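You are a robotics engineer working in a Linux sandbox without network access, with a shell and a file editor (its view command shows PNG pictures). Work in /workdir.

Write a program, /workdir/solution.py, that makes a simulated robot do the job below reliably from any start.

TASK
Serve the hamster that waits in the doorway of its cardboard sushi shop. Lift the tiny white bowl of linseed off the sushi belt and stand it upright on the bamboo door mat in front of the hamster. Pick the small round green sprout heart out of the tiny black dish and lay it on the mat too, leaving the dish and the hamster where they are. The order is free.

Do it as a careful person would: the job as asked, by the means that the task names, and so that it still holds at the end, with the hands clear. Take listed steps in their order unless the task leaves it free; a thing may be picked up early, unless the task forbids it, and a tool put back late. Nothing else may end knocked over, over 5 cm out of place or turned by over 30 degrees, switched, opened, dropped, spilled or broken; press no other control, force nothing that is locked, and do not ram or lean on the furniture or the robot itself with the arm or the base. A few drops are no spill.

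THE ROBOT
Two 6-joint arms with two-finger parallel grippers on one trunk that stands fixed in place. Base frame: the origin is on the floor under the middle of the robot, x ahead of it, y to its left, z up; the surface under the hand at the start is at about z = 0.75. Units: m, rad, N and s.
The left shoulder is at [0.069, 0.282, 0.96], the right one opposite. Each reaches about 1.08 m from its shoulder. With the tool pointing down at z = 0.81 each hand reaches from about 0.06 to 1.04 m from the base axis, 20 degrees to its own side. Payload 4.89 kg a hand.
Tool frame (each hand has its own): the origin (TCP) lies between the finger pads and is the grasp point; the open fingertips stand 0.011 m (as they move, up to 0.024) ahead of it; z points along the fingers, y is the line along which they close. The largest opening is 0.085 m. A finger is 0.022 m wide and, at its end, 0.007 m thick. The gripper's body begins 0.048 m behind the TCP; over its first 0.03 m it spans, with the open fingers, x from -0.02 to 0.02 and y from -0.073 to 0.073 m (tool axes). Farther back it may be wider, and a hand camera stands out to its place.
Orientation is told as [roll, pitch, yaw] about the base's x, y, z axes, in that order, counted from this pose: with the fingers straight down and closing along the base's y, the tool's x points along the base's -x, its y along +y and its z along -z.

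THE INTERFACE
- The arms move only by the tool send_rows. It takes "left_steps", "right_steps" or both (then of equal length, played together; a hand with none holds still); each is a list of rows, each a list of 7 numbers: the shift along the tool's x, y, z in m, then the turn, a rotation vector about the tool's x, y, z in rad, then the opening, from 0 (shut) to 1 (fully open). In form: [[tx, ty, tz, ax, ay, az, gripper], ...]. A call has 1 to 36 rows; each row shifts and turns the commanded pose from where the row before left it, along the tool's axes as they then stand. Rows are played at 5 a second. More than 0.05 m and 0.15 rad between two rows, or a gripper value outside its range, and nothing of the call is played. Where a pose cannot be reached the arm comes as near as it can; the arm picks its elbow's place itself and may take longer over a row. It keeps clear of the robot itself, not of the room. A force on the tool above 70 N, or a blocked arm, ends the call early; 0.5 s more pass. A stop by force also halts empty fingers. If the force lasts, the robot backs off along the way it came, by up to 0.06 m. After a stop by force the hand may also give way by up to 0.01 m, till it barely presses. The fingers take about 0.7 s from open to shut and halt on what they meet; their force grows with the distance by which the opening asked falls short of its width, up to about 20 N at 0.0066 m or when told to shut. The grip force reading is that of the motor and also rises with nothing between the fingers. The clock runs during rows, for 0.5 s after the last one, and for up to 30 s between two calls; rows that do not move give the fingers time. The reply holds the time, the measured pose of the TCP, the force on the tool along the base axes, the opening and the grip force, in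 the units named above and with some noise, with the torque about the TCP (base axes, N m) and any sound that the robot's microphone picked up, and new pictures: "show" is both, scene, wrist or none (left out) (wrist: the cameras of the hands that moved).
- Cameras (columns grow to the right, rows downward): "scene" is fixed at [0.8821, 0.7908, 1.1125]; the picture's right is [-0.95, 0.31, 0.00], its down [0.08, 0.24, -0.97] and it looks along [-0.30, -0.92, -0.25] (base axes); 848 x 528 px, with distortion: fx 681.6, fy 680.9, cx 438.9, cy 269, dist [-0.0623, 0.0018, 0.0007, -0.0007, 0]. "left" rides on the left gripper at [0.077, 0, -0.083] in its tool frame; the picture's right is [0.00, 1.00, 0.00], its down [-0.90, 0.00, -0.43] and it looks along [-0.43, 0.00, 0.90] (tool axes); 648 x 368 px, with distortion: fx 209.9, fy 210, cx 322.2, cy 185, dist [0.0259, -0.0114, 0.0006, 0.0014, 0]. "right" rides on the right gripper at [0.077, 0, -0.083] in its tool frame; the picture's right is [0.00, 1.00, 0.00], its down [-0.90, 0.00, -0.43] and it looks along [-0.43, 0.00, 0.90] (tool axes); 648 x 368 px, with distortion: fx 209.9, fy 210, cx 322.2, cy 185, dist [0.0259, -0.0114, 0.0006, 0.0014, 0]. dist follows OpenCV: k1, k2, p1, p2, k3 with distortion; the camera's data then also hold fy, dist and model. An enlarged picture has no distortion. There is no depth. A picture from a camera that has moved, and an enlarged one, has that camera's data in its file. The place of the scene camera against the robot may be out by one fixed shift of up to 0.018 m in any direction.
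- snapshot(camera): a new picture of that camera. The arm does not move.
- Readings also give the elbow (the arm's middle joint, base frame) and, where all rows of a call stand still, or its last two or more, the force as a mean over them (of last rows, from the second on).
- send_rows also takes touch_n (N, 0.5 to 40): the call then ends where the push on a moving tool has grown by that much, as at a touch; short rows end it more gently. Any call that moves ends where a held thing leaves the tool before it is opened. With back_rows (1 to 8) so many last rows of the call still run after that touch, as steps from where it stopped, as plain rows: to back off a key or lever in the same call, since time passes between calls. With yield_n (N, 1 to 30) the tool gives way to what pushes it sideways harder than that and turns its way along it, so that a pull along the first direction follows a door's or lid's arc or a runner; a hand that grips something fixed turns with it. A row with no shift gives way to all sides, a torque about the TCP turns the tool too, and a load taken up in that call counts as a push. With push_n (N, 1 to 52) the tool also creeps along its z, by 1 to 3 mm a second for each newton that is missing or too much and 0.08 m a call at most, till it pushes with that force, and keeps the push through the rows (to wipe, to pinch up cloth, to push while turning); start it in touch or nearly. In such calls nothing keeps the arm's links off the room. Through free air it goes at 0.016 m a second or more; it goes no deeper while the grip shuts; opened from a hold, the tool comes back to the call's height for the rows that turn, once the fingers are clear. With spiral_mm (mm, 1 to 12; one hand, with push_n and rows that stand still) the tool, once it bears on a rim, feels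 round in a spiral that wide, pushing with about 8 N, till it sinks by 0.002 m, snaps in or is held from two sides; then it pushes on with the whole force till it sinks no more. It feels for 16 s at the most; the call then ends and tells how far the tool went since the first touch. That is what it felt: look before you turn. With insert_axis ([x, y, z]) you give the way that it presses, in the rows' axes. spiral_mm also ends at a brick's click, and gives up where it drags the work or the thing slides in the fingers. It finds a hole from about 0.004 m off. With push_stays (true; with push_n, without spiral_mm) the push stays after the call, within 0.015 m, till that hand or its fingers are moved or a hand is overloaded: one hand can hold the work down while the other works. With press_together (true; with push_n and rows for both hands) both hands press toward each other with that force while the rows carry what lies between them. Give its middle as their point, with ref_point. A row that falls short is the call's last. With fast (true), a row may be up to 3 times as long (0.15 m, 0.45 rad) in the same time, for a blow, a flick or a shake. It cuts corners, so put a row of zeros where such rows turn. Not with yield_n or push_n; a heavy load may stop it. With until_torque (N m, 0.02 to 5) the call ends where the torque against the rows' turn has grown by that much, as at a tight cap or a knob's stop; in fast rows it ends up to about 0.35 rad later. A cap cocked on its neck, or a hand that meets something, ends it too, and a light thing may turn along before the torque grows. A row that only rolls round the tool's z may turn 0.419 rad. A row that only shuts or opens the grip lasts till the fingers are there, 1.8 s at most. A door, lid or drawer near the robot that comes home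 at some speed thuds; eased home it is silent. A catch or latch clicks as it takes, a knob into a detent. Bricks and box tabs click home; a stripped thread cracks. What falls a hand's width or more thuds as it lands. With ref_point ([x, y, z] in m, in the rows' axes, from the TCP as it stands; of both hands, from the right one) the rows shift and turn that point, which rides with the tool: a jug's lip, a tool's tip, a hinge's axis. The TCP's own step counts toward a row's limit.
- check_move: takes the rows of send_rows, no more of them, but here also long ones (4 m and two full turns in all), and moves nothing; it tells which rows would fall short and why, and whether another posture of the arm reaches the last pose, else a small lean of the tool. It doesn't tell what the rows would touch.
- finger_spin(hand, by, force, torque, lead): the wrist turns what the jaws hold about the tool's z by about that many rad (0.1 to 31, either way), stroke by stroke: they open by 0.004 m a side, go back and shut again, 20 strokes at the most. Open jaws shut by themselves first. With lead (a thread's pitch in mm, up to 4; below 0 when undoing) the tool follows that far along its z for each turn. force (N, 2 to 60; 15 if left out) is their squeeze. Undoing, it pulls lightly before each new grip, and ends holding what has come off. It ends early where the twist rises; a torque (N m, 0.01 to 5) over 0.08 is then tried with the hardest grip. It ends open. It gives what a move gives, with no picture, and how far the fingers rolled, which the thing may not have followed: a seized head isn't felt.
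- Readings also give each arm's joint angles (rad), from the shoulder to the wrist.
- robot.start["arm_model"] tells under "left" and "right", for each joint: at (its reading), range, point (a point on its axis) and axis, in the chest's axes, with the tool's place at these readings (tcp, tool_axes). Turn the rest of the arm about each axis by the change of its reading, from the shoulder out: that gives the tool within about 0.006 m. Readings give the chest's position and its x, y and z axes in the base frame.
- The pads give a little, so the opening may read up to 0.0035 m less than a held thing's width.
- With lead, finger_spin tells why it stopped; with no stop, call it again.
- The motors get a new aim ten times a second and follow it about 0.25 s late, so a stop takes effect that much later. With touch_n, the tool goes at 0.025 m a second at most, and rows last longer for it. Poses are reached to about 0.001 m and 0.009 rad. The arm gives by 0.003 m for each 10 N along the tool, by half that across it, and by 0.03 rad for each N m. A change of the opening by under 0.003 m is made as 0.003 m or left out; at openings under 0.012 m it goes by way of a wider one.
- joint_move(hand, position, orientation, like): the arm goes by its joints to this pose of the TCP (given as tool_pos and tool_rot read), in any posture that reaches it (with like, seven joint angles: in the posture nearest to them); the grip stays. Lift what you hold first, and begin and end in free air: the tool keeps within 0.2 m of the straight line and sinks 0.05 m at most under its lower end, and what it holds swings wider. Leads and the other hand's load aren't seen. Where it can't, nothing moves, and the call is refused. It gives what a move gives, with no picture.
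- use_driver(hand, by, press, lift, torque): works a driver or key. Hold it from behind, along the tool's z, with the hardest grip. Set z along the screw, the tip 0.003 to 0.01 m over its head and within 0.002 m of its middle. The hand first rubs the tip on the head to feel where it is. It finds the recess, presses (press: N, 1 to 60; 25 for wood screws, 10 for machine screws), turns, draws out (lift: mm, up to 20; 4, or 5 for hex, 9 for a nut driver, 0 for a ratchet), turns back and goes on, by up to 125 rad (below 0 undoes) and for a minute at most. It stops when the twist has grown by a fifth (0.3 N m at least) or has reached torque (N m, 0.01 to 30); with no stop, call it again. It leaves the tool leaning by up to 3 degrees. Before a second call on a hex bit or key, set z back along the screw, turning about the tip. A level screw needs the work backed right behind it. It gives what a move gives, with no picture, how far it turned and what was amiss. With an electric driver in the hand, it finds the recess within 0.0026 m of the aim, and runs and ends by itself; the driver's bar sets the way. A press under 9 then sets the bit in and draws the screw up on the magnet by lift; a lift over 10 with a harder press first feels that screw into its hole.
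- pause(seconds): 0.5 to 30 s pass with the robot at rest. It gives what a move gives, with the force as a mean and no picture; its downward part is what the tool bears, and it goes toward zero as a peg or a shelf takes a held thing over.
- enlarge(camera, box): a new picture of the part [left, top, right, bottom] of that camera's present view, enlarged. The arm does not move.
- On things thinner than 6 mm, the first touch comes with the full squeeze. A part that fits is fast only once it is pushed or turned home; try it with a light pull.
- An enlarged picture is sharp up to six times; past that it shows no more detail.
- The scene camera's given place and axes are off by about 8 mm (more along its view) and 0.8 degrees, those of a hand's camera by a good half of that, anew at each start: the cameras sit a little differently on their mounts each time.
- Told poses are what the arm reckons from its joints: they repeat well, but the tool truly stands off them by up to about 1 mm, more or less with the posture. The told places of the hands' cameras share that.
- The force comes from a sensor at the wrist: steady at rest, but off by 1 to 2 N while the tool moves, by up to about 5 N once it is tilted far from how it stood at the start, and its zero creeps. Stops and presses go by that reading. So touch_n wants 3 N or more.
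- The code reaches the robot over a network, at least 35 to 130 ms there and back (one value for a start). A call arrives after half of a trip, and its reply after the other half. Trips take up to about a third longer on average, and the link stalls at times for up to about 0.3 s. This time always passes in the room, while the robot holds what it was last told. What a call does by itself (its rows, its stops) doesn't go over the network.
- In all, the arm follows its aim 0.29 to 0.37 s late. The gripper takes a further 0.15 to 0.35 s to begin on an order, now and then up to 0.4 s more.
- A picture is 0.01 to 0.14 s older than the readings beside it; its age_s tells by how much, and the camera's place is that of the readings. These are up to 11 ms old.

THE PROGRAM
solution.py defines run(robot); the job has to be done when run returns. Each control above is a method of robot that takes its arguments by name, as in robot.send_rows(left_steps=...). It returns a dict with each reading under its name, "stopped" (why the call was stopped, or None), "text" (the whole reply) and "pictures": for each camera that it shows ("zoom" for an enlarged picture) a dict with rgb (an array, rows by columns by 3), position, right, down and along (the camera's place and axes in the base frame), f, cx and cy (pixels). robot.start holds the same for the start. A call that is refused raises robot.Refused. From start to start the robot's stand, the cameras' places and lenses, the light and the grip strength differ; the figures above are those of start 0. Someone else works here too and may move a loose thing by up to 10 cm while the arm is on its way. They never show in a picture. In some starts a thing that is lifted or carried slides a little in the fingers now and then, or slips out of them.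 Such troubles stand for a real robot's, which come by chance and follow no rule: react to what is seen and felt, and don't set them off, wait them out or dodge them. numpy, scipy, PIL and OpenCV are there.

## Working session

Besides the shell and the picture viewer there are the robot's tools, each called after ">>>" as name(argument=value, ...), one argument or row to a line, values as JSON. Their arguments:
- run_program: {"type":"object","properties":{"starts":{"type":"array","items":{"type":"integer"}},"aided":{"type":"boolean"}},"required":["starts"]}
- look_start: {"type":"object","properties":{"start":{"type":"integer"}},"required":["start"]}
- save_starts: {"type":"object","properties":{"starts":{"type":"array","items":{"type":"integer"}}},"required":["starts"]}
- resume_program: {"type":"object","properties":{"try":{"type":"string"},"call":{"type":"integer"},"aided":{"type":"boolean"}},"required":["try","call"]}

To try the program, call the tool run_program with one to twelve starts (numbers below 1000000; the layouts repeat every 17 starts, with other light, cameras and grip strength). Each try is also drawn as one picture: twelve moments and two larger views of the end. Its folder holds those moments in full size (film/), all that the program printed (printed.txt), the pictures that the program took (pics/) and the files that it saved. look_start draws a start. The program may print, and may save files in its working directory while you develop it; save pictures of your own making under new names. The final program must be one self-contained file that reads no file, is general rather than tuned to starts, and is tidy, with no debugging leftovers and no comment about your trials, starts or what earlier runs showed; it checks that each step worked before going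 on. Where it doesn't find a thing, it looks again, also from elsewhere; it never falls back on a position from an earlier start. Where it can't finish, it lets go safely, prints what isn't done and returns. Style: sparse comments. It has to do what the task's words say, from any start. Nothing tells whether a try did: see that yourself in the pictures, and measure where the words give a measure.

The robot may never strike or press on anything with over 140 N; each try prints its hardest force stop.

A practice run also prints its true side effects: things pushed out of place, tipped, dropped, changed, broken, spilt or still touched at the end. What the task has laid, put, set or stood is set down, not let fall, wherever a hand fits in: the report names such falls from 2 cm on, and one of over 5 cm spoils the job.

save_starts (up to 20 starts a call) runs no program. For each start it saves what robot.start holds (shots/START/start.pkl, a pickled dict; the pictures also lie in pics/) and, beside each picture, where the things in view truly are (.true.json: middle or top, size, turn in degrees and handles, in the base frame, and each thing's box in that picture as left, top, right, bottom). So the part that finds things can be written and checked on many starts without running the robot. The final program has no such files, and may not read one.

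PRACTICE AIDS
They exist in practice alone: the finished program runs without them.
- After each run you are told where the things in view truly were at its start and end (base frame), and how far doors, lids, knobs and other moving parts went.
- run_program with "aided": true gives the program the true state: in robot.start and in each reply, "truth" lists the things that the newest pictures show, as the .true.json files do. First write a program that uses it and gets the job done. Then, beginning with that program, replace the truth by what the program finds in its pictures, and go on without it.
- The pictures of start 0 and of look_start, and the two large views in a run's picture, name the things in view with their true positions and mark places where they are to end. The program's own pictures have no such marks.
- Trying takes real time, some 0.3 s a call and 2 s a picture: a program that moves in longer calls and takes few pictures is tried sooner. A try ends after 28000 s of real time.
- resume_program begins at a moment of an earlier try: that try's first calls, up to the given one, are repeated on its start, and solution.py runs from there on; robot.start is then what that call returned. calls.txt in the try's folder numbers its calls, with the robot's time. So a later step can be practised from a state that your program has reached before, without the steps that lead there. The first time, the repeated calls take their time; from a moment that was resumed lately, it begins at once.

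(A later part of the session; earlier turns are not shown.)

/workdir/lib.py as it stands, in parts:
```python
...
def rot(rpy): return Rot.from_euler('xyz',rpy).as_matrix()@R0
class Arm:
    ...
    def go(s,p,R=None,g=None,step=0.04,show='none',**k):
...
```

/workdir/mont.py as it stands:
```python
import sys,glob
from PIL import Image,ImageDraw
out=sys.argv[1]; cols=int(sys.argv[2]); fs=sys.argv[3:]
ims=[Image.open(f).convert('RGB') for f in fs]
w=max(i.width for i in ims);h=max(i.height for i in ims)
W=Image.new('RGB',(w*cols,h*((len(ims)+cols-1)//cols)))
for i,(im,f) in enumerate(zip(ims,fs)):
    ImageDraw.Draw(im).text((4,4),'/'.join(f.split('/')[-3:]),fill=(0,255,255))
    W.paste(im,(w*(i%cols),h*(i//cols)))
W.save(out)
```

>>> run_program(
  starts=[0],
  aided=true,
)

```text
start 0: the program ran to its end; ended at 16 s after 75 calls; force stops 0; side effects: none; picture: runs/003_start0/film.png
truly, at the start (base frame, m): mini bowl middle [0.739, 0.288, 0.813], turned -90.0 degrees; bamboo door mat top [0.92, -0.016, 0.758], turned -90.0 degrees; sprout heart middle [0.808, 0.009, 0.809], turned -90.0 degrees; direction lever middle [0.604, -0.24, 0.814], turned to -24.0 degrees (shut -24.0, open 24.0); speed dial middle [0.612, -0.187, 0.802], turned to 0.0 degrees (shut -120.0, open 120.0); belt switch middle [0.612, -0.132, 0.798], turned to -11.0 degrees (shut -11.0, open 11.0); lantern switch middle [0.612, -0.28, 0.798], turned to -11.0 degrees (shut -11.0, open 11.0); lap reset button middle [0.664, -0.266, 0.814], slid to -0.0 (shut 0.0, open 0.002); carrot cube middle [0.584, 0.397, 0.765], turned -93.0 degrees; dusting brush middle [0.78, -0.198, 0.831], turned -91.0 degrees; carrot cube middle [0.612, 0.39, 0.765], turned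 -109.0 degrees; mini sushi roll middle [0.582, 0.432, 0.765], turned -69.0 degrees; mini sushi roll middle [0.612, 0.419, 0.765], turned -114.0 degrees; water dish middle [0.6, -0.37, 0.765], turned -90.0 degrees; broccoli floret middle [0.637, 0.395, 0.766], turned -98.0 degrees; dried chicken shred middle [0.697, 0.216, 0.809], turned -42.0 degrees
truly, at the end (base frame, m): mini bowl middle [0.739, 0.288, 0.813], turned -90.0 degrees; bamboo door mat top [0.92, -0.016, 0.758], turned -90.0 degrees; sprout heart middle [0.808, 0.009, 0.809], turned -90.0 degrees; red mini plate middle [0.796, 0.055, 0.808], turned -84.0 degrees; black mini dish middle [0.808, 0.01, 0.804], turned -90.0 degrees; mini gourd ornament middle [0.745, 0.09, 0.819], turned -90.0 degrees; mini pagoda ornament middle [0.744, 0.119, 0.82], turned -95.0 degrees; bamboo blind middle [0.962, -0.011, 0.845], turned to -0.0 degrees (shut 0.0, open 185.0); red mini plate middle [0.697, 0.071, 0.808], turned -82.0 degrees; mini bonsai ornament middle [0.748, 0.147, 0.818], turned -96.0 degrees; cardboard mini stool middle [0.862, 0.098, 0.773], turned -65.0 degrees; direction lever middle [0.604, -0.24, 0.814], turned to -24.0 degrees (shut -24.0, open 24.0); cress sprig middle [0.806, 0.163, 0.807], turned -25.0 degrees; speed dial middle [0.612, -0.187, 0.802], turned to 0.0 degrees (shut -120.0, open 120.0); belt switch middle [0.612, -0.132, 0.798], turned to -11.0 degrees (shut -11.0, open 11.0); white mini plate middle [0.698, 0.135, 0.808], turned -90.0 degrees
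truly, parts that move: direction lever turns from -24 (shut) to 24 (open) degrees: -24 at the start, -24 to -24 on the way, -24 at the end; speed dial turns from -120 (shut) to 120 (open) degrees: 0 at the start, 0 to 0 on the way, 0 at the end; belt switch turns from -11 (shut) to 11 (open) degrees: -11 at the start, -11 to -11 on the way, -11 at the end; lantern switch turns from -11 (shut) to 11 (open) degrees: -11 at the start, -11 to -11 on the way, -11 at the end; lap reset button slides from 0 (shut) to 2 (open) mm: -0 at the start, -0 to -0 on the way, -0 at the end; bamboo blind turns from 0 (shut) to 185 (open) degrees: -0 at the start, -0 to -0 on the way, -0 at the end
12], 'yaw': -98.0, 'tilt': 0, 'foot_top_z': [0.76, 0.772]}
{'name': 'dried chicken shred', 'centre': [0.697, 0.216, 0.809], 'size': [0.018, 0.008, 0.003], 'yaw': -42.0, 'tilt': 0, 'foot_top_z': [0.808, 0.81]}
{'name': 'chequered mini plate', 'centre': [0.697, 0.216, 0.808], 'size': [0.028, 0.026, 0.004], 'yaw': -70.0, 'tilt': 0, 'foot_top_z': [0.806, 0.81]}
{'name': 'mini teapot ornament', 'centre': [0.744, 0.206, 0.818], 'size': [0.025, 0.033, 0.034], 'yaw': -112.0, 'tilt': 0, 'foot_top_z': [0.801, 0.835]}
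{'name': 'mini cask ornament', 'centre': [0.745, 0.176, 0.815], 'size': [0.024, 0.027, 0.028], 'yaw': -102.0, 'tilt': 0, 'foot_top_z': [0.801, 0.829]}
{'name': 'white mini plate', 'centre': [0.8, 0.252, 0.808], 'size': [0.033, 0.031, 0.004], 'yaw': -90.0, 'tilt': 0, 'foot_top_z': [0.806, 0.81]}
{'name': 'mini bonsai ornament', 'centre': [0.748, 0.147, 0.818], 'size': [0.018, 0.033, 0.034], 'yaw': -96.0, 'tilt': 0, 'foot_top_z': [0.801, 0.835]}
{'name': 'white mini plate', 'centre': [0.698, 0.135, 0.808], 'size': [0.035, 0.033, 0.004], 'yaw': -90.0, 'tilt': 0, 'foot_top_z': [0.806, 0.81]}
{'name': 'mini pagoda ornament', 'centre': [0.744, 0.119, 0.82], 'size': [0.022, 0.022, 0.038], 'yaw': -95.0, 'tilt': 0, 'foot_top_z': [0.801, 0.839]}
{'name': 'cardboard mini stool', 'centre': [0.636, 0.204, 0.77], 'size': [0.033, 0.033, 0.035], 'yaw': -88.0, 'tilt': 81, 'foot_top_z': [0.745, 0.796]}
{'name': 'mini gourd ornament', 'centre': [0.745, 0.09, 0.819], 'size': [0.024, 0.024, 0.036], 'yaw': -90.0, 'tilt': 0, 'foot_top_z': [0.801, 0.836]}
{'name': 'red mini plate', 'centre': [0.697, 0.071, 0.808], 'size': [0.027, 0.026, 0.004], 'yaw': -82.0, 'tilt': 0, 'foot_top_z': [0.806, 0.81]}
{'name': 'red mini plate', 'centre': [0.796, 0.055, 0.808], 'size': [0.027, 0.026, 0.004], 'yaw': -84.0, 'tilt': 0, 'foot_top_z': [0.806, 0.81]}
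{'name': 'cress sprig', 'centre': [0.806, 0.163, 0.807], 'size': [0.011, 0.007, 0.003], 'yaw': -25.0, 'tilt': 0, 'foot_top_z': [0.806, 0.809]}
{'name': 'black mini dish', 'centre': [0.808, 0.01, 0.804], 'size': [0.026, 0.026, 0.006], 'yaw': -90.0, 'tilt': 0, 'foot_top_z': [0.801, 0.807]}
{'name': 'bamboo blind', 'centre': [0.962, -0.011, 0.845], 'handles': [[0.959, -0.011, 0.84]], 'moves': 'turns', 'axis': [0.0, 1.0, 0.0], 'pivot': [0.963, 0.15, 0.88], 'now': -0.0, 'shut_open': [0.0, 185.0]}
{'name': 'cardboard mini stool', 'centre': [0.862, 0.098, 0.773], 'size': [0.033, 0.033, 0.035], 'yaw': -65.0, 'tilt': 0, 'foot_top_z': [0.756, 0.791]}
```

```bash
cd /workdir; cat runs/003*/printed.txt
```

```text
{'stopped': None, 'text': 'left hand would fall short: row 1 (row 1: joint 3 at its end (1 is at the shoulder); short by 0.038 m and 0.0 rad; no clear posture reaches the last pose from here; it does with the tool turned by [0.0, -0.524, 0.0] rad about the base axes)', 'left hand would fall short': 'row 1 (row 1: joint 3 at its end (1 is at the shoulder); short by 0.038 m and 0.0 rad; no clear posture reaches the last pose from here; it does with the tool turned by [0.0, -0.524, 0.0] rad about the base axes)', 'truth': [{'name': 'mini bowl', 'centre': [0.739, 0.288, 0.813], 'size': [0.026, 0.025, 0.014], 'yaw': -90.0, 'tilt': 0, 'foot_top_z': [0.806, 0.82]}, {'name': 'bamboo door mat', 'top': [0.92, -0.016, 0.758], 'size': [0.09, 0.024], 'yaw': -90.0}, {'name': 'sprout heart', 'centre': [0.808, 0.009, 0.809], 'size': [0.012, 0.012, 0.012], 'yaw': -90.0, 'tilt': 0, 'foot_top_z': [0.803, 0.815]}, {'name': 'direction lever', 'centre': [0.604, -0.24, 0.814], 'handles': [[0.603, -0.24, 0.818]], 'moves': 'turns', 'axis': [0.0, 1.0, 0.0], 'pivot': [0.612, -0.24, 0.797], 'now':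 -24.0, 'shut_open': [-24.0, 24.0]}, {'name': 'speed dial', 'centre': [0.612, -0.187, 0.802], 'handles': [[0.612, -0.187, 0.805]], 'moves': 'turns', 'axis': [0.0, 0.0, -1.0], 'pivot': [0.612, -0.187, 0.792], 'now': 0.0, 'shut_open': [-120.0, 120.0]}, {'name': 'belt switch', 'centre': [0.612, -0.132, 0.798], 'moves': 'turns', 'axis': [0.0, 1.0, 0.0], 'pivot': [0.612, -0.132, 0.796], 'now': -11.0, 'shut_open': [-11.0, 11.0]}, {'name': 'lantern switch', 'centre': [0.612, -0.28, 0.798], 'moves': 'turns', 'axis': [0.0, 1.0, 0.0], 'pivot': [0.612, -0.28, 0.796], 'now': -11.0, 'shut_open': [-11.0, 11.0]}, {'name': 'lap reset button', 'centre': [0.664, -0.266, 0.814], 'handles': [[0.661, -0.266, 0.814]], 'moves': 'slides', 'axis': [1.0, 0.0, 0.0], 'now': -0.0, 'shut_open': [0.0, 0.002]}, {'name': 'carrot cube', 'centre': [0.584, 0.397, 0.765], 'size': [0.014, 0.014, 0.011], 'yaw': -93.0, 'tilt': 0, 'foot_top_z': [0.76, 0.771]}, {'name': 'dusting brush', 'centre': [0.78, -0.198, 0.831], 'size': [0.02, 0.02, 0.15], 'yaw': -91.0, 'tilt': 24, 'foot_top_z': [0.759, 0.904]}, {'name': 'carrot cube', 'centre': [0.612, 0.39, 0.765], 'size': [0.013, 0.016, 0.01], 'yaw': -109.0, 'tilt': 0, 'foot_top_z': [0.76, 0.77]}, {'name': 'mini sushi roll', 'centre': [0.582, 0.432, 0.765], 'size': [0.014, 0.014, 0.011], 'yaw': -69.0, 'tilt': 0, 'foot_top_z': [0.76, 0.771]}, {'name': 'mini sushi roll', 'centre': [0.612, 0.419, 0.765], 'size': [0.014, 0.014, 0.011], 'yaw': -114.0, 'tilt': 0, 'foot_top_z': [0.76, 0.771]}, {'name': 'water dish', 'centre': [0.6, -0.37, 0.765], 'size': [0.072, 0.07, 0.029], 'yaw': -90.0, 'tilt': 0, 'foot_top_z': [0.75, 0.779]}, {'name': 'broccoli floret', 'centre': [0.637, 0.395, 0.766], 'size': [0.019, 0.014, 0.012], 'yaw': -98.0, 'tilt': 0, 'foot_top_z': [0.76, 0.772]}, {'name':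 'dried chicken shred', 'centre': [0.697, 0.216, 0.809], 'size': [0.018, 0.008, 0.003], 'yaw': -42.0, 'tilt': 0, 'foot_top_z': [0.808, 0.81]}], 'pictures': {}}
left [0.92, -0.016, 0.772] 0 left hand would fall short: row 1 (row 1: joint 3 at its end (1 is at the shoulder); short by 0.046 m and 0.0 rad; no clear posture reaches the last pose from here; it does with the tool turned by [0.
left [0.92, -0.016, 0.772] -0.15 left hand would fall short: row 1 (row 1: joint 3 at its end (1 is at the shoulder); short by 0.007 m and 0.0 rad; no clear posture reaches the last pose from here; it does with the tool turned by [0.
left [0.92, -0.016, 0.772] -0.3 every row is in reach
left [0.92, -0.016, 0.772] -0.45 every row is in reach
left [0.92, -0.016, 0.772] -0.6 every row is in reach
left [0.97, 0.034, 0.772] 0 left hand would fall short: row 1 (row 1: joint 3 at its end (1 is at the shoulder); short by 0.072 m and 0.0 rad; no clear posture reaches the last pose from here)
left [0.97, 0.034, 0.772] -0.15 left hand would fall short: row 1 (row 1: joint 3 at its end (1 is at the shoulder); short by 0.036 m and 0.0 rad; no clear posture reaches the last pose from here; it does with the tool turned by [-0
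left [0.97, 0.034, 0.772] -0.3 every row is in reach
left [0.97, 0.034, 0.772] -0.45 every row is in reach
left [0.97, 0.034, 0.772] -0.6 every row is in reach
left [0.97, 0.034, 0.92] 0 left hand would fall short: row 1 (row 1: joint 3 at its end (1 is at the shoulder); short by 0.094 m and 0.0 rad; no clear posture reaches the last pose from here)
left [0.97, 0.034, 0.92] -0.15 left hand would fall short: row 1 (row 1: joint 3 at its end (1 is at the shoulder); short by 0.058 m and 0.017 rad; no clear posture reaches the last pose from here)
left [0.97, 0.034, 0.92] -0.3 left hand would fall short: row 1 (row 1: joint 3 at its end (1 is at the shoulder); short by 0.019 m and 0.0 rad; no clear posture reaches the last pose from here; it does with the tool turned by [0.
left [0.97, 0.034, 0.92] -0.45 every row is in reach
left [0.97, 0.034, 0.92] -0.6 every row is in reach
left [0.858, 0.059, 0.82] 0 every row is in reach
left [0.858, 0.059, 0.82] -0.15 every row is in reach
left [0.858, 0.059, 0.82] -0.3 every row is in reach
left [0.858, 0.059, 0.82] -0.45 every row is in reach
left [0.858, 0.059, 0.82] -0.6 every row is in reach
left [0.789, 0.338, 0.82] 0 every row is in reach
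left [0.789, 0.338, 0.82] -0.15 every row is in reach
left [0.789, 0.338, 0.82] -0.3 every row is in reach
left [0.789, 0.338, 0.82] -0.45 every row is in reach
left [0.789, 0.338, 0.82] -0.6 every row is in reach
right [0.92, -0.016, 0.772] 0 right hand would fall short: row 1 (row 1: joint 3 at its end (1 is at the shoulder); short by 0.029 m and 0.0 rad; no clear posture reaches the last pose from here; it does with the tool turned by [0
right [0.92, -0.016, 0.772] -0.15 every row is in reach
right [0.92, -0.016, 0.772] -0.3 every row is in reach
right [0.92, -0.016, 0.772] -0.45 every row is in reach
right [0.92, -0.016, 0.772] -0.6 every row is in reach
right [0.97, 0.034, 0.772] 0 right hand would fall short: row 1 (row 1: joint 3 at its end (1 is at the shoulder); short by 0.105 m and 0.0 rad; no clear posture reaches the last pose from here)
right [0.97, 0.034, 0.772] -0.15 right hand would fall short: row 1 (row 1: joint 3 at its end (1 is at the shoulder); short by 0.072 m and 0.017 rad; no clear posture reaches the last pose from here)
right [0.97, 0.034, 0.772] -0.3 right hand would fall short: row 1 (row 1: joint 3 at its end (1 is at the shoulder); short by 0.038 m and 0.017 rad; no clear posture reaches the last pose from here)
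right [0.97, 0.034, 0.772] -0.45 right hand would fall short: row 1 (row 1: joint 3 at its end (1 is at the shoulder); short by 0.007 m and 0.0 rad; no clear posture reaches the last pose from here)
right [0.97, 0.034, 0.772] -0.6 every row is in reach
right [0.97, 0.034, 0.92] 0 right hand would fall short: row 1 (row 1: joint 3 at its end (1 is at the shoulder); short by 0.122 m and 0.0 rad; no clear posture reaches the last pose from here)
right [0.97, 0.034, 0.92] -0.15 right hand would fall short: row 1 (row 1: joint 3 at its end (1 is at the shoulder); short by 0.091 m and 0.035 rad; no clear posture reaches the last pose from here)
right [0.97, 0.034, 0.92] -0.3 right hand would fall short: row 1 (row 1: joint 3 at its end (1 is at the shoulder); short by 0.056 m and 0.035 rad; no clear posture reaches the last pose from here)
right [0.97, 0.034, 0.92] -0.45 right hand would fall short: row 1 (row 1: joint 3 at its end (1 is at the shoulder); short by 0.021 m and 0.017 rad; no clear posture reaches the last pose from here; it does with the tool turned by 
right [0.97, 0.034, 0.92] -0.6 every row is in reach
right [0.858, 0.059, 0.82] 0 right hand would fall short: row 1 (row 1: joint 3 at its end (1 is at the shoulder); short by 0.011 m and 0.0 rad; no clear posture reaches the last pose from here; it does with the tool turned by [0
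right [0.858, 0.059, 0.82] -0.15 every row is in reach
right [0.858, 0.059, 0.82] -0.3 every row is in reach
right [0.858, 0.059, 0.82] -0.45 every row is in reach
right [0.858, 0.059, 0.82] -0.6 every row is in reach
right [0.789, 0.338, 0.82] 0 right hand would fall short: row 1 (row 1: joint 3 at its end (1 is at the shoulder); short by 0.151 m and 0.0 rad; no clear posture reaches the last pose from here)
right [0.789, 0.338, 0.82] -0.15 right hand would fall short: row 1 (row 1: joint 3 at its end (1 is at the shoulder); short by 0.126 m and 0.017 rad; no clear posture reaches the last pose from here)
right [0.789, 0.338, 0.82] -0.3 right hand would fall short: row 1 (row 1: joint 3 at its end (1 is at the shoulder); short by 0.101 m and 0.035 rad; no clear posture reaches the last pose from here)
right [0.789, 0.338, 0.82] -0.45 right hand would fall short: row 1 (row 1: joint 3 at its end (1 is at the shoulder); short by 0.076 m and 0.052 rad; no clear posture reaches the last pose from here)
right [0.789, 0.338, 0.82] -0.6 right hand would fall short: row 1 (row 1: joint 3 at its end (1 is at the shoulder); short by 0.055 m and 0.052 rad; no clear posture reaches the last pose from here)
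go [0.7  0.25 1.05] -> [0.7    0.25   1.0507] [0.002, 0.002, 0.0] None [0.1, -0.9, 0.2] 0.0852 8.5
go [0.74  0.288 0.93 ] -> [0.7402 0.289  0.9294] [0.0, 0.0, 0.0] None [0.2, -0.4, 0.2] 0.0852 10.8
go [0.74 0.15 0.96] -> [0.7405 0.1492 0.9606] [0.004, 0.0, 0.0] None [-0.1, 0.0, 0.3] 0.0852 13.1
go [0.81 0.02 0.96] -> [0.8097 0.0202 0.9601] [-0.005, -0.004, 0.0] None [0.1, -0.4, -0.2] 0.0852 15.3
{'name': 'mini bowl', 'centre': [0.739, 0.288, 0.813], 'size': [0.026, 0.025, 0.014], 'yaw': -90.0, 'tilt': 0, 'foot_top_z': [0.806, 0.82]}
{'name': 'bamboo door mat', 'top': [0.92, -0.016, 0.758], 'size': [0.09, 0.024], 'yaw': -90.0}
{'name': 'sprout heart', 'centre': [0.808, 0.009, 0.809], 'size': [0.012, 0.012, 0.012], 'yaw': -90.0, 'tilt': 0, 'foot_top_z': [0.803, 0.815]}
{'name': 'direction lever', 'centre': [0.604, -0.24, 0.814], 'handles': [[0.603, -0.24, 0.818]], 'moves': 'turns', 'axis': [0.0, 1.0, 0.0], 'pivot': [0.612, -0.24, 0.797], 'now': -24.0, 'shut_open': [-24.0, 24.0]}
{'name': 'speed dial', 'centre': [0.612, -0.187, 0.802], 'handles': [[0.612, -0.187, 0.805]], 'moves': 'turns', 'axis': [0.0, 0.0, -1.0], 'pivot': [0.612, -0.187, 0.792], 'now': 0.0, 'shut_open': [-120.0, 120.0]}
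{'name': 'belt switch', 'centre': [0.612, -0.132, 0.798], 'moves': 'turns', 'axis': [0.0, 1.0, 0.0], 'pivot': [0.612, -0.132, 0.796], 'now': -11.0, 'shut_open': [-11.0, 11.0]}
{'name': 'lantern switch', 'centre': [0.612, -0.28, 0.798], 'moves': 'turns', 'axis': [0.0, 1.0, 0.0], 'pivot': [0.612, -0.28, 0.796], 'now': -11.0, 'shut_open': [-11.0, 11.0]}
{'name': 'lap reset button', 'centre': [0.664, -0.266, 0.814], 'handles': [[0.661, -0.266, 0.814]], 'moves': 'slides', 'axis': [1.0, 0.0, 0.0], 'now': -0.0, 'shut_open': [0.0, 0.002]}
{'name': 'carrot cube', 'centre': [0.584, 0.397, 0.765], 'size': [0.014, 0.014, 0.011], 'yaw': -93.0, 'tilt': 0, 'foot_top_z': [0.76, 0.771]}
{'name': 'dusting brush', 'centre': [0.78, -0.198, 0.831], 'size': [0.02, 0.02, 0.15], 'yaw': -91.0, 'tilt': 24, 'foot_top_z': [0.759, 0.904]}
{'name': 'carrot cube', 'centre': [0.612, 0.39, 0.765], 'size': [0.013, 0.016, 0.01], 'yaw': -109.0, 'tilt': 0, 'foot_top_z': [0.76, 0.77]}
{'name': 'mini sushi roll', 'centre': [0.582, 0.432, 0.765], 'size': [0.014, 0.014, 0.011], 'yaw': -69.0, 'tilt': 0, 'foot_top_z': [0.76, 0.771]}
{'name': 'mini sushi roll', 'centre': [0.612, 0.419, 0.765], 'size': [0.014, 0.014, 0.011], 'yaw': -114.0, 'tilt': 0, 'foot_top_z': [0.76, 0.771]}
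{'name': 'water dish', 'centre': [0.6, -0.37, 0.765], 'size': [0.072, 0.07, 0.029], 'yaw': -90.0, 'tilt': 0, 'foot_top_z': [0.75, 0.779]}
{'name': 'broccoli floret', 'centre': [0.637, 0.395, 0.766], 'size': [0.019, 0.014, 0.012], 'yaw': -98.0, 'tilt': 0, 'foot_top_z': [0.76, 0.772]}
{'name': 'dried chicken shred', 'centre': [0.697, 0.216, 0.809], 'size': [0.018, 0.008, 0.003], 'yaw': -42.0, 'tilt': 0, 'foot_top_z': [0.808, 0.81]}
{'name': 'chequered mini plate', 'centre': [0.697, 0.216, 0.808], 'size': [0.028, 0.026, 0.004], 'yaw': -70.0, 'tilt': 0, 'foot_top_z': [0.806, 0.81]}
{'name': 'mini teapot ornament', 'centre': [0.744, 0.206, 0.818], 'size': [0.025, 0.033, 0.034], 'yaw': -112.0, 'tilt': 0, 'foot_top_z': [0.801, 0.835]}
{'name': 'mini cask ornament', 'centre': [0.745, 0.176, 0.815], 'size': [0.024, 0.027, 0.028], 'yaw': -102.0, 'tilt': 0, 'foot_top_z': [0.801, 0.829]}
{'name': 'white mini plate', 'centre': [0.8, 0.252, 0.808], 'size': [0.033, 0.031, 0.004], 'yaw': -90.0, 'tilt': 0, 'foot_top_z': [0.806, 0.81]}
{'name': 'mini bonsai ornament', 'centre': [0.748, 0.147, 0.818], 'size': [0.018, 0.033, 0.034], 'yaw': -96.0, 'tilt': 0, 'foot_top_z': [0.801, 0.835]}
{'name': 'white mini plate', 'centre': [0.698, 0.135, 0.808], 'size': [0.035, 0.033, 0.004], 'yaw': -90.0, 'tilt': 0, 'foot_top_z': [0.806, 0.81]}
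{'name': 'mini pagoda ornament', 'centre': [0.744, 0.119, 0.82], 'size': [0.022, 0.022, 0.038], 'yaw': -95.0, 'tilt': 0, 'foot_top_z': [0.801, 0.839]}
{'name': 'cardboard mini stool', 'centre': [0.636, 0.204, 0.77], 'size': [0.033, 0.033, 0.035], 'yaw': -88.0, 'tilt': 81, 'foot_top_z': [0.745, 0.796]}
{'name': 'mini gourd ornament', 'centre': [0.745, 0.09, 0.819], 'size': [0.024, 0.024, 0.036], 'yaw': -90.0, 'tilt': 0, 'foot_top_z': [0.801, 0.836]}
{'name': 'red mini plate', 'centre': [0.697, 0.071, 0.808], 'size': [0.027, 0.026, 0.004], 'yaw': -82.0, 'tilt': 0, 'foot_top_z': [0.806, 0.81]}
{'name': 'red mini plate', 'centre': [0.796, 0.055, 0.808], 'size': [0.027, 0.026, 0.004], 'yaw': -84.0, 'tilt': 0, 'foot_top_z': [0.806, 0.81]}
{'name': 'cress sprig', 'centre': [0.806, 0.163, 0.807], 'size': [0.011, 0.007, 0.003], 'yaw': -25.0, 'tilt': 0, 'foot_top_z': [0.806, 0.809]}
{'name': 'black mini dish', 'centre': [0.808, 0.01, 0.804], 'size': [0.026, 0.026, 0.006], 'yaw': -90.0, 'tilt': 0, 'foot_top_z': [0.801, 0.807]}
{'name': 'bamboo blind', 'centre': [0.962, -0.011, 0.845], 'handles': [[0.959, -0.011, 0.84]], 'moves': 'turns', 'axis': [0.0, 1.0, 0.0], 'pivot': [0.963, 0.15, 0.88], 'now': -0.0, 'shut_open': [0.0, 185.0]}
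{'name': 'cardboard mini stool', 'centre': [0.862, 0.098, 0.773], 'size': [0.033, 0.033, 0.035], 'yaw': -65.0, 'tilt': 0, 'foot_top_z': [0.756, 0.791]}
```

```bash
cd /workdir; cat > geo.py <<'EOF'
import numpy as np, json, cv2
from PIL import Image
def load(path):
    path=path.replace('.png','').replace('.json','')
    d=json.load(open(path+'.json')); d={k:(np.array(v,float) if isinstance(v,list) else v) for k,v in d.items()}
    d['rgb']=np.array(Image.open(path+'.png').convert('RGB')); return d
def KD(p):
    return np.array([[p['f'],0,p['cx']],[0,p.get('fy',p['f']),p['cy']],[0,0,1.]]), np.array(p.get('dist',np.zeros(5)),float)
def axes(p): return np.array([p['right'],p['down'],p['along']])
def proj(p,X):
    X=np.asarray(X,float); c=(X-p['position'])@axes(p).T
    x=c[...,0]/c[...,2]; y=c[...,1]/c[...,2]
    K,D=KD(p); r2=x*x+y*y; k=1+D[0]*r2+D[1]*r2*r2+D[4]*r2**3
    xd=x*k+2*D[2]*x*y+D[3]*(r2+2*x*x); yd=y*k+D[2]*(r2+2*y*y)+2*D[3]*x*y
    return np.stack([K[0,0]*xd+K[0,2],K[1,1]*yd+K[1,2]],-1)
def ray(p,uv):
    K,D=KD(p); n=cv2.undistortPoints(np.array(uv,float).reshape(-1,1,2),K,D).reshape(-1,2)
    d=np.c_[n,np.ones(len(n))]@axes(p); d/=np.linalg.norm(d,axis=1,keepdims=True)
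    return d[0] if np.ndim(uv)==1 else d
def hit(p,uv,v,ax=2):
    d=ray(p,uv); t=(v-p['position'][ax])/d[...,ax]; return p['position']+d*np.asarray(t)[...,None]
def tri(obs):
    A=np.zeros((3,3));b=np.zeros(3)
    for p,uv in obs:
        d=ray(p,uv);M=np.eye(3)-np.outer(d,d);A+=M;b+=M@p['position']
    X=np.linalg.solve(A,b); return X,[np.round(proj(p,X)-uv,1) for p,uv in obs]
def ortho(p,x0,x1,y0,y1,z,res):
    xs=np.arange(x0,x1,res);ys=np.arange(y0,y1,res)
    X=np.stack([*np.meshgrid(xs,ys,indexing='ij'),np.full((len(xs),len(ys)),z)],-1)
    uv=proj(p,X).astype(np.float32)
    return cv2.remap(p['rgb'],uv[...,0],uv[...,1],cv2.INTER_LINEAR)
EOF
python -c "
from geo import *
np.set_printoptions(precision=4,suppress=True)
P=lambda n:load('runs/002_start0/pics/'+n)
z3,z6,z11,z14,z17,z23,z24,z27,z28,z18,z7=[P(n+'_zoom') for n in '003 006 011 014 017 023 024 027 028 018 007'.split()]
l13,l16,l2,l26=[P(n+'_left') for n in '013 016 002 026'.split()]
print('post low y top',tri([(z11,(777-648,1016-744)),(z14,(1068-648,1229-1116)),(z17,(1226-648,125)),(z23,(1096-648,384-372))]))
print('post low y foot',tri([(z11,(836-648,947-744)),(z14,(1038-648,1205-1116)),(z17,(1108-648,42))]))
print('post hi top',tri([(z11,(1137-648,1009-744)),(z3,(925-648,284))]))
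print('post hi foot',hit(z6,(810-648,600-372),0.801))
for uv in [(163,993-744),(350,993-744),(173,1078-744),(348,1075-744)]: print('mat',hit(z24,uv,0.758))
print('mat tri',tri([(z24,(163,993-744)),(z14,(861-648,1400-1116)),(z27,(216,1195-1116))]))
print('nose',tri([(z24,(287,1060-744)),(z27,(313,1250-1116)),(z28,(958-648,1197-1116))]))
print('wall/facade corner',hit(z27,(157,1262-1116),0.756),hit(z24,(115,1085-744),0.756),hit(z24,(62,0),0.756))
print('blind rod',tri([(z27,(222,1394-1116)),(l16,(255,345))]), hit(z27,(222,1394-1116),0.963,0), hit(z27,(371,1393-1116),0.963,0))
print('pole foot',hit(z27,(403,1257-1116),0.756),'top',hit(z27,(440,1461-1116),0.958,0))
print('facade top',hit(z27,(300,1472-1116),0.972,0),hit(z27,(122,1462-1116),0.972,0))
print('side wall top',hit(z27,(0,1312-1116),-0.092,1),hit(z27,(110,1455-1116),-0.092,1))
print('bowl rim',hit(z7,(286,878-744),0.820),hit(z7,(210,878-744),0.820),hit(z7,(362,878-744),0.820))
print('sprout',hit(z18,(208,546-372),0.809),hit(z18,(168,546-372),0.809),hit(z18,(249,546-372),0.809),'dish',hit(z18,(215,537-372),0.806))
print('sprout',tri([(z18,(208,546-372)),(z24,(293,820-744)),(z11,(762-648,1029-744))]))
print('bowl',tri([(z7,(286,878-744)),(z3,(1027-648,201)),(z11,(1188-648,936-744))]))
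"

```

```text
post low y top (array([0.7559, 0.0605, 0.8867]), [array([-0.9, -1.9]), array([-0.3,  1.9]), array([0.2, 2.1]), array([ 1.1, -0.5])])
post low y foot (array([0.7542, 0.062 , 0.7927]), [array([-0.5, -1. ]), array([-0.7,  1.4]), array([ 2.4, -0.4])])
post hi top (array([0.7564, 0.2324, 0.8797]), [array([-0. , -0.6]), array([0. , 0.7])])
post hi foot [0.7509 0.2313 0.801 ]
mat [ 0.9084 -0.0679  0.758 ]
mat [0.9083 0.031  0.758 ]
mat [ 0.9612 -0.0678  0.758 ]
mat [0.9592 0.031  0.758 ]
mat tri (array([ 0.901 , -0.0644,  0.773 ]), [array([-1.1, -0.9]), array([-0.5,  2.5]), array([ 1.1, -2.7])])
nose (array([ 0.9305, -0.0034,  0.7908]), [array([-4.1,  1. ]), array([ 2.7, -0.6]), array([ 0.7, -0.3])])
wall/facade corner [ 0.9698 -0.127   0.756 ] [ 0.9672 -0.102   0.756 ] [ 0.7864 -0.1009  0.756 ]
blind rod (array([ 1.1564, -0.1056,  0.7592]), [array([5.1, 1.1]), array([-3.1, -0.8])]) [ 0.963  -0.0582  0.8817] [0.963  0.0295 0.8811]
pole foot [0.9651 0.063  0.756 ] top [0.958  0.0615 0.9261]
facade top [ 0.972  -0.0114  0.9262] [ 0.972  -0.1097  0.9203]
side wall top [ 0.8413 -0.092   0.9318] [ 0.9243 -0.092   0.938 ]
bowl rim [0.7396 0.2835 0.82  ] [0.7396 0.2711 0.82  ] [0.7396 0.296  0.82  ]
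sprout [0.8086 0.0052 0.809 ] [ 0.8086 -0.0008  0.809 ] [0.8086 0.0114 0.809 ] dish [0.8084 0.006  0.806 ]
sprout (array([0.8122, 0.0044, 0.8014]), [array([-0.5,  1.9]), array([1. , 0.9]), array([-0.5, -0.8])])
bowl (array([0.7402, 0.2834, 0.8162]), [array([ 0. , -5.1]), array([-0.1,  1. ]), array([0.2, 0.5])])
```

```bash
cd /workdir; cat > explore3.py <<'EOF'
def run(robot):
    L=Arm(robot,'left')
    def zs():
        robot.enlarge(camera='scene',box=[330,0,848,322])
    L.go([0.68,0.33,0.95],rot([0,0,-0.3]),g=0.012/0.085); zs()
    L.go([0.68,0.33,0.95],rot([0,0,-0.3+np.pi/2])); zs()
    L.go([0.68,0.33,0.95],g=0.04/0.085); robot.pause(seconds=1); zs()
    L.go([0.68,0.33,0.95],rot([0,0,0]))
    def rd(r): print('   ',r['left_tool_pos'],r['left_tool_rot'],r['left_wrist_force'],r['left_grip_width'],r['left_gripper_force'],r['time_s'])
    for i in range(3): rd(robot.pause(seconds=0.5))
    for i in range(2): rd(robot.send_rows(left_steps=[[0,0,0,0,0,0,L.g]]))
    for d in ([0,0,.0005],[0,0,.0005],[0,0,.0005],[0,0,-.0005],[0,0,-.0005],[0,.0005,0],[0,.0005,0],[0,-.0005,0],[0,-.0005,0],[0,0,0.02],[0,0,-0.02],[0,0.02,0],[0,-0.02,0]):
        print(d); rd(robot.send_rows(left_steps=[[*d,0,0,0,L.g]])); rd(robot.pause(seconds=0.5))
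    for w in (0.03,0.02,0.015,0.012,0.009,0.0,0.02):
        print(w); rd(robot.send_rows(left_steps=[[0,0,0,0,0,0,w/0.085]]))
    print(robot.pause(seconds=0.5)['text'])
EOF
cat lib.py explore3.py > solution.py
```

```text
(no output)
```

>>> run_program(
  starts=[0],
)

```text
start 0: the program ran to its end; ended at 55 s after 47 calls; force stops 0; side effects: none; picture: runs/004_start0/film.png
truly, at the start (base frame, m): mini bowl middle [0.739, 0.288, 0.813], turned -90.0 degrees; bamboo door mat top [0.92, -0.016, 0.758], turned -90.0 degrees; sprout heart middle [0.808, 0.009, 0.809], turned -90.0 degrees; direction lever middle [0.604, -0.24, 0.814], turned to -24.0 degrees (shut -24.0, open 24.0); speed dial middle [0.612, -0.187, 0.802], turned to 0.0 degrees (shut -120.0, open 120.0); belt switch middle [0.612, -0.132, 0.798], turned to -11.0 degrees (shut -11.0, open 11.0); lantern switch middle [0.612, -0.28, 0.798], turned to -11.0 degrees (shut -11.0, open 11.0); lap reset button middle [0.664, -0.266, 0.814], slid to -0.0 (shut 0.0, open 0.002); carrot cube middle [0.584, 0.397, 0.765], turned -93.0 degrees; dusting brush middle [0.78, -0.198, 0.831], turned -91.0 degrees; carrot cube middle [0.612, 0.39, 0.765], turned -109.0 degrees; mini sushi roll middle [0.582, 0.432, 0.765], turned -69.0 degrees; mini sushi roll middle [0.612, 0.419, 0.765], turned -114.0 degrees; water dish middle [0.6, -0.37, 0.765], turned -90.0 degrees; broccoli floret middle [0.637, 0.395, 0.766], turned -98.0 degrees; dried chicken shred middle [0.697, 0.216, 0.809], turned -42.0 degrees
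truly, at the end (base frame, m): mini bowl middle [0.739, 0.288, 0.813], turned -90.0 degrees; bamboo door mat top [0.92, -0.016, 0.758], turned -90.0 degrees; sprout heart middle [0.808, 0.009, 0.809], turned -90.0 degrees; dried chicken shred middle [0.697, 0.216, 0.809], turned -42.0 degrees; chequered mini plate middle [0.697, 0.216, 0.808], turned -70.0 degrees; mini teapot ornament middle [0.744, 0.206, 0.818], turned -112.0 degrees; broccoli floret middle [0.637, 0.395, 0.766], turned -98.0 degrees; white mini plate middle [0.8, 0.252, 0.808], turned -90.0 degrees; carrot cube middle [0.612, 0.39, 0.765], turned -109.0 degrees; direction lever middle [0.604, -0.24, 0.814], turned to -24.0 degrees (shut -24.0, open 24.0); speed dial middle [0.612, -0.187, 0.802], turned to 0.0 degrees (shut -120.0, open 120.0); mini cask ornament middle [0.745, 0.176, 0.815], turned -102.0 degrees; mini sushi roll middle [0.612, 0.419, 0.765], turned -114.0 degrees; cucumber slice middle [0.638, 0.43, 0.762], turned -111.0 degrees; belt switch middle [0.612, -0.132, 0.798], turned to -11.0 degrees (shut -11.0, open 11.0); carrot cube middle [0.584, 0.397, 0.765], turned -93.0 degrees
truly, parts that move: direction lever turns from -24 (shut) to 24 (open) degrees: -24 at the start, -24 to -24 on the way, -24 at the end; speed dial turns from -120 (shut) to 120 (open) degrees: 0 at the start, 0 to 0 on the way, 0 at the end; belt switch turns from -11 (shut) to 11 (open) degrees: -11 at the start, -11 to -11 on the way, -11 at the end; lantern switch turns from -11 (shut) to 11 (open) degrees: -11 at the start, -11 to -11 on the way, -11 at the end; lap reset button slides from 0 (shut) to 2 (open) mm: -0 at the start, -0 to -0 on the way, -0 at the end
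0.0] 0.04 0.0 31.6
[0, -0.0005, 0]
    [0.6798, 0.3301, 0.9493] [0.0, -0.002, 0.002] [-0.8, -1.0, 0.3] 0.04 0.0 32.6
    [0.6798, 0.3301, 0.9493] [0.0, -0.002, 0.002] [-0.4, -1.0, 0.0] 0.04 0.0 33.7
[0, -0.0005, 0]
    [0.6798, 0.3301, 0.9493] [0.0, -0.002, 0.002] [-0.5, -0.9, 0.3] 0.04 0.0 34.7
    [0.6798, 0.3301, 0.9493] [0.0, -0.002, 0.002] [-0.6, -1.1, 0.3] 0.04 0.1 35.8
[0, 0, 0.02]
    [0.6796, 0.33, 0.9299] [0.0, -0.002, 0.002] [-0.5, 0.0, 0.0] 0.04 0.0 36.8
    [0.6797, 0.3301, 0.93] [0.0, -0.002, 0.002] [-0.2, -0.1, 0.8] 0.04 0.1 37.9
[0, 0, -0.02]
    [0.6795, 0.3293, 0.9501] [0.0, -0.002, 0.002] [-0.6, -0.7, 0.0] 0.04 0.2 38.8
    [0.6797, 0.3294, 0.9496] [0.0, -0.002, 0.002] [-0.5, -0.9, -0.2] 0.04 0.1 40.0
[0, 0.02, 0]
    [0.6801, 0.3497, 0.95] [-0.002, -0.002, 0.002] [0.2, -0.5, -0.8] 0.04 0.1 40.9
    [0.68, 0.3494, 0.9497] [0.0, -0.002, 0.002] [-0.2, -0.6, -0.4] 0.04 0.0 42.0
[0, -0.02, 0]
    [0.6804, 0.3297, 0.9493] [0.002, -0.002, 0.002] [-0.9, -0.2, 0.2] 0.04 0.1 43.0
    [0.6804, 0.3297, 0.9495] [0.0, -0.002, 0.002] [-0.4, -0.1, 0.2] 0.04 0.1 44.1
0.03
    [0.6804, 0.3297, 0.9495] [0.0, -0.002, 0.002] [-0.3, 0.4, -0.1] 0.03 0.0 45.5
0.02
    [0.6804, 0.3297, 0.9495] [0.0, -0.002, 0.002] [-0.7, 0.2, 0.3] 0.0199 0.1 46.9
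0.015
    [0.6804, 0.3297, 0.9495] [0.0, -0.002, 0.002] [-0.6, 0.1, 0.3] 0.0151 0.1 48.2
0.012
    [0.6804, 0.3297, 0.9495] [0.0, -0.002, 0.002] [-0.8, -0.2, 0.4] 0.012 0.1 49.8
0.009
    [0.6804, 0.3297, 0.9495] [0.0, -0.002, 0.002] [-0.9, -0.2, 0.3] 0.0084 0.0 51.4
0.0
    [0.6804, 0.3297, 0.9495] [0.0, -0.002, 0.002] [-0.6, 0.1, -0.2] 0.0 16.4 52.8
0.02
    [0.6804, 0.3297, 0.9495] [0.0, -0.002, 0.002] [-0.5, 0.0, 0.0] 0.0199 0.0 54.1
time_s: 55.3
left_tool_pos: [0.6804, 0.3297, 0.9495]
left_tool_rot: [0.0, -0.002, 0.002]
left_wrist_force: [-0.5, 0.0, 0.2]
left_mean force: [-0.73, 0.0, 0.2]
left_ft_torque: [0.0, -0.06, -0.01]
left_grip_width: 0.0199
left_gripper_force: 0.0
left_joint angles: [-0.072, 0.375, 0.0, 1.627, 2.004, 1.571, -0.068]
left_elbow: [0.2162, 0.4239, 1.3552]
right_tool_pos: [0.5336, -0.1718, 0.9984]
right_tool_rot: [0.0, -0.002, 0.0]
right_wrist_force: [0.5, 0.4, -0.2]
right_mean force: [0.49, 0.45, -0.09]
right_ft_torque: [-0.04, 0.08, -0.01]
right_grip_width: 0.0852
right_gripper_force: 0.0
right_joint angles: [0.229, 0.122, 0.0, 1.817, 1.941, 1.571, 0.23]
right_elbow: [0.1091, -0.4009, 1.382]
chest position: [0.0, -0.0002, 0.9602]
chest axes: [[1.0, 0.0, 0.0], [0.0, 1.0, 0.0], [0.0, 0.0, 1.0]]
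```

```bash
cd /workdir; cat runs/004*/printed.txt; cd runs/004*/pics; python /workdir/mont.py /workdir/view/a.png 2 *zoom.png; cat *zoom.json
```

```text
go [0.68 0.33 0.95] -> [0.6801 0.3302 0.9498] [0.0, 0.002, -0.3] None [-0.8, -0.7, 0.2] 0.012 1.9
go [0.68 0.33 0.95] -> [0.6799 0.3305 0.9497] [0.0, -0.002, 1.269] None [-0.9, -0.4, -0.2] 0.012 5.5
go [0.68 0.33 0.95] -> [0.6799 0.3305 0.9497] [0.0, -0.002, 1.267] None [-0.7, 0.0, -0.3] 0.04 7.2
go [0.68 0.33 0.95] -> [0.6797 0.3302 0.9503] [0.0, -0.002, 0.002] None [-0.6, -1.0, -0.4] 0.04 11.7
    [0.6797, 0.3302, 0.9503] [0.0, -0.002, 0.002] [-0.6, -1.4, -0.1] 0.04 0.2 12.8
    [0.6797, 0.3302, 0.9503] [0.0, -0.002, 0.002] [-0.3, -1.1, 0.2] 0.04 0.0 13.9
    [0.6797, 0.3302, 0.9503] [0.0, -0.002, 0.002] [-0.4, -1.1, 0.1] 0.04 0.1 15.1
    [0.6797, 0.3302, 0.9503] [0.0, -0.002, 0.002] [-0.8, -1.2, 0.3] 0.04 0.0 16.0
    [0.6797, 0.3302, 0.9503] [0.0, -0.002, 0.002] [-0.7, -1.0, -0.1] 0.04 0.0 17.0
[0, 0, 0.0005]
    [0.6797, 0.3302, 0.9503] [0.0, -0.002, 0.002] [-0.7, -1.0, 0.0] 0.04 0.0 17.9
    [0.6797, 0.3302, 0.9503] [0.0, -0.002, 0.002] [-0.5, -1.1, 0.2] 0.04 0.0 19.1
[0, 0, 0.0005]
    [0.6798, 0.3301, 0.9492] [0.0, -0.002, 0.002] [-0.8, -0.8, 0.5] 0.04 0.1 20.0
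    [0.6798, 0.3301, 0.9493] [0.0, -0.002, 0.002] [-0.7, -0.8, 0.3] 0.04 0.1 21.2
[0, 0, 0.0005]
    [0.6798, 0.3301, 0.9493] [0.0, -0.002, 0.002] [-0.4, -0.9, 0.3] 0.04 0.0 22.1
    [0.6798, 0.3301, 0.9493] [0.0, -0.002, 0.002] [-0.3, -0.8, 0.2] 0.04 0.1 23.2
[0, 0, -0.0005]
    [0.6798, 0.3301, 0.9493] [0.0, -0.002, 0.002] [-0.7, -1.3, 0.2] 0.04 0.0 24.2
    [0.6798, 0.3301, 0.9493] [0.0, -0.002, 0.002] [-0.5, -0.7, 0.2] 0.04 0.0 25.3
[0, 0, -0.0005]
    [0.6798, 0.3301, 0.9493] [0.0, -0.002, 0.002] [-0.5, -0.6, 0.3] 0.04 0.0 26.3
    [0.6798, 0.3301, 0.9493] [0.0, -0.002, 0.002] [-0.5, -0.9, 0.2] 0.04 0.1 27.4
[0, 0.0005, 0]
    [0.6798, 0.3301, 0.9493] [0.0, -0.002, 0.002] [-0.5, -1.0, 0.3] 0.04 0.0 28.4
    [0.6798, 0.3301, 0.9493] [0.0, -0.002, 0.002] [-0.6, -0.6, 0.2] 0.04 0.0 29.5
[0, 0.0005, 0]
    [0.6798, 0.3301, 0.9493] [0.0, -0.002, 0.002] [-0.3, -1.0, 0.2] 0.04 0.0 30.5
    [0.6798, 0.3301, 0.9493] [0.0, -0.002, 0.002] [-0.8, -0.8, 0.0] 0.04 0.0 31.6
[0, -0.0005, 0]
    [0.6798, 0.3301, 0.9493] [0.0, -0.002, 0.002] [-0.8, -1.0, 0.3] 0.04 0.0 32.6
    [0.6798, 0.3301, 0.9493] [0.0, -0.002, 0.002] [-0.4, -1.0, 0.0] 0.04 0.0 33.7
[0, -0.0005, 0]
    [0.6798, 0.3301, 0.9493] [0.0, -0.002, 0.002] [-0.5, -0.9, 0.3] 0.04 0.0 34.7
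    [0.6798, 0.3301, 0.9493] [0.0, -0.002, 0.002] [-0.6, -1.1, 0.3] 0.04 0.1 35.8
[0, 0, 0.02]
    [0.6796, 0.33, 0.9299] [0.0, -0.002, 0.002] [-0.5, 0.0, 0.0] 0.04 0.0 36.8
    [0.6797, 0.3301, 0.93] [0.0, -0.002, 0.002] [-0.2, -0.1, 0.8] 0.04 0.1 37.9
[0, 0, -0.02]
    [0.6795, 0.3293, 0.9501] [0.0, -0.002, 0.002] [-0.6, -0.7, 0.0] 0.04 0.2 38.8
    [0.6797, 0.3294, 0.9496] [0.0, -0.002, 0.002] [-0.5, -0.9, -0.2] 0.04 0.1 40.0
[0, 0.02, 0]
    [0.6801, 0.3497, 0.95] [-0.002, -0.002, 0.002] [0.2, -0.5, -0.8] 0.04 0.1 40.9
    [0.68, 0.3494, 0.9497] [0.0, -0.002, 0.002] [-0.2, -0.6, -0.4] 0.04 0.0 42.0
[0, -0.02, 0]
    [0.6804, 0.3297, 0.9493] [0.002, -0.002, 0.002] [-0.9, -0.2, 0.2] 0.04 0.1 43.0
    [0.6804, 0.3297, 0.9495] [0.0, -0.002, 0.002] [-0.4, -0.1, 0.2] 0.04 0.1 44.1
0.03
    [0.6804, 0.3297, 0.9495] [0.0, -0.002, 0.002] [-0.3, 0.4, -0.1] 0.03 0.0 45.5
0.02
    [0.6804, 0.3297, 0.9495] [0.0, -0.002, 0.002] [-0.7, 0.2, 0.3] 0.0199 0.1 46.9
0.015
    [0.6804, 0.3297, 0.9495] [0.0, -0.002, 0.002] [-0.6, 0.1, 0.3] 0.0151 0.1 48.2
0.012
    [0.6804, 0.3297, 0.9495] [0.0, -0.002, 0.002] [-0.8, -0.2, 0.4] 0.012 0.1 49.8
0.009
    [0.6804, 0.3297, 0.9495] [0.0, -0.002, 0.002] [-0.9, -0.2, 0.3] 0.0084 0.0 51.4
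0.0
    [0.6804, 0.3297, 0.9495] [0.0, -0.002, 0.002] [-0.6, 0.1, -0.2] 0.0 16.4 52.8
0.02
    [0.6804, 0.3297, 0.9495] [0.0, -0.002, 0.002] [-0.5, 0.0, 0.0] 0.0199 0.0 54.1
time_s: 55.3
left_tool_pos: [0.6804, 0.3297, 0.9495]
left_tool_rot: [0.0, -0.002, 0.002]
left_wrist_force: [-0.5, 0.0, 0.2]
left_mean force: [-0.73, 0.0, 0.2]
left_ft_torque: [0.0, -0.06, -0.01]
left_grip_width: 0.0199
left_gripper_force: 0.0
left_joint angles: [-0.072, 0.375, 0.0, 1.627, 2.004, 1.571, -0.068]
left_elbow: [0.2162, 0.4239, 1.3552]
right_tool_pos: [0.5336, -0.1718, 0.9984]
right_tool_rot: [0.0, -0.002, 0.0]
right_wrist_force: [0.5, 0.4, -0.2]
right_mean force: [0.49, 0.45, -0.09]
right_ft_torque: [-0.04, 0.08, -0.01]
right_grip_width: 0.0852
right_gripper_force: 0.0
right_joint angles: [0.229, 0.122, 0.0, 1.817, 1.941, 1.571, 0.23]
right_elbow: [0.1091, -0.4009, 1.382]
chest position: [0.0, -0.0002, 0.9602]
chest axes: [[1.0, 0.0, 0.0], [0.0, 1.0, 0.0], [0.0, 0.0, 1.0]]
{"position": [0.8821, 0.7908, 1.1125], "right": [-0.9523, 0.3052, 0.0], "down": [0.0774, 0.2414, -0.9673], "along": [-0.2952, -0.9212, -0.2535], "f": 1076.1, "cx": 175.8, "cy": 441.1, "age_s": 0.053}{"position": [0.8821, 0.7908, 1.1125], "right": [-0.9523, 0.3052, 0.0], "down": [0.0774, 0.2414, -0.9673], "along": [-0.2952, -0.9212, -0.2535], "f": 1076.1, "cx": 175.8, "cy": 441.1, "age_s": 0.079}{"position": [0.8821, 0.7908, 1.1125], "right": [-0.9523, 0.3052, 0.0], "down": [0.0774, 0.2414, -0.9673], "along": [-0.2952, -0.9212, -0.2535], "f": 1076.1, "cx": 175.8, "cy": 441.1, "age_s": 0.07}
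```

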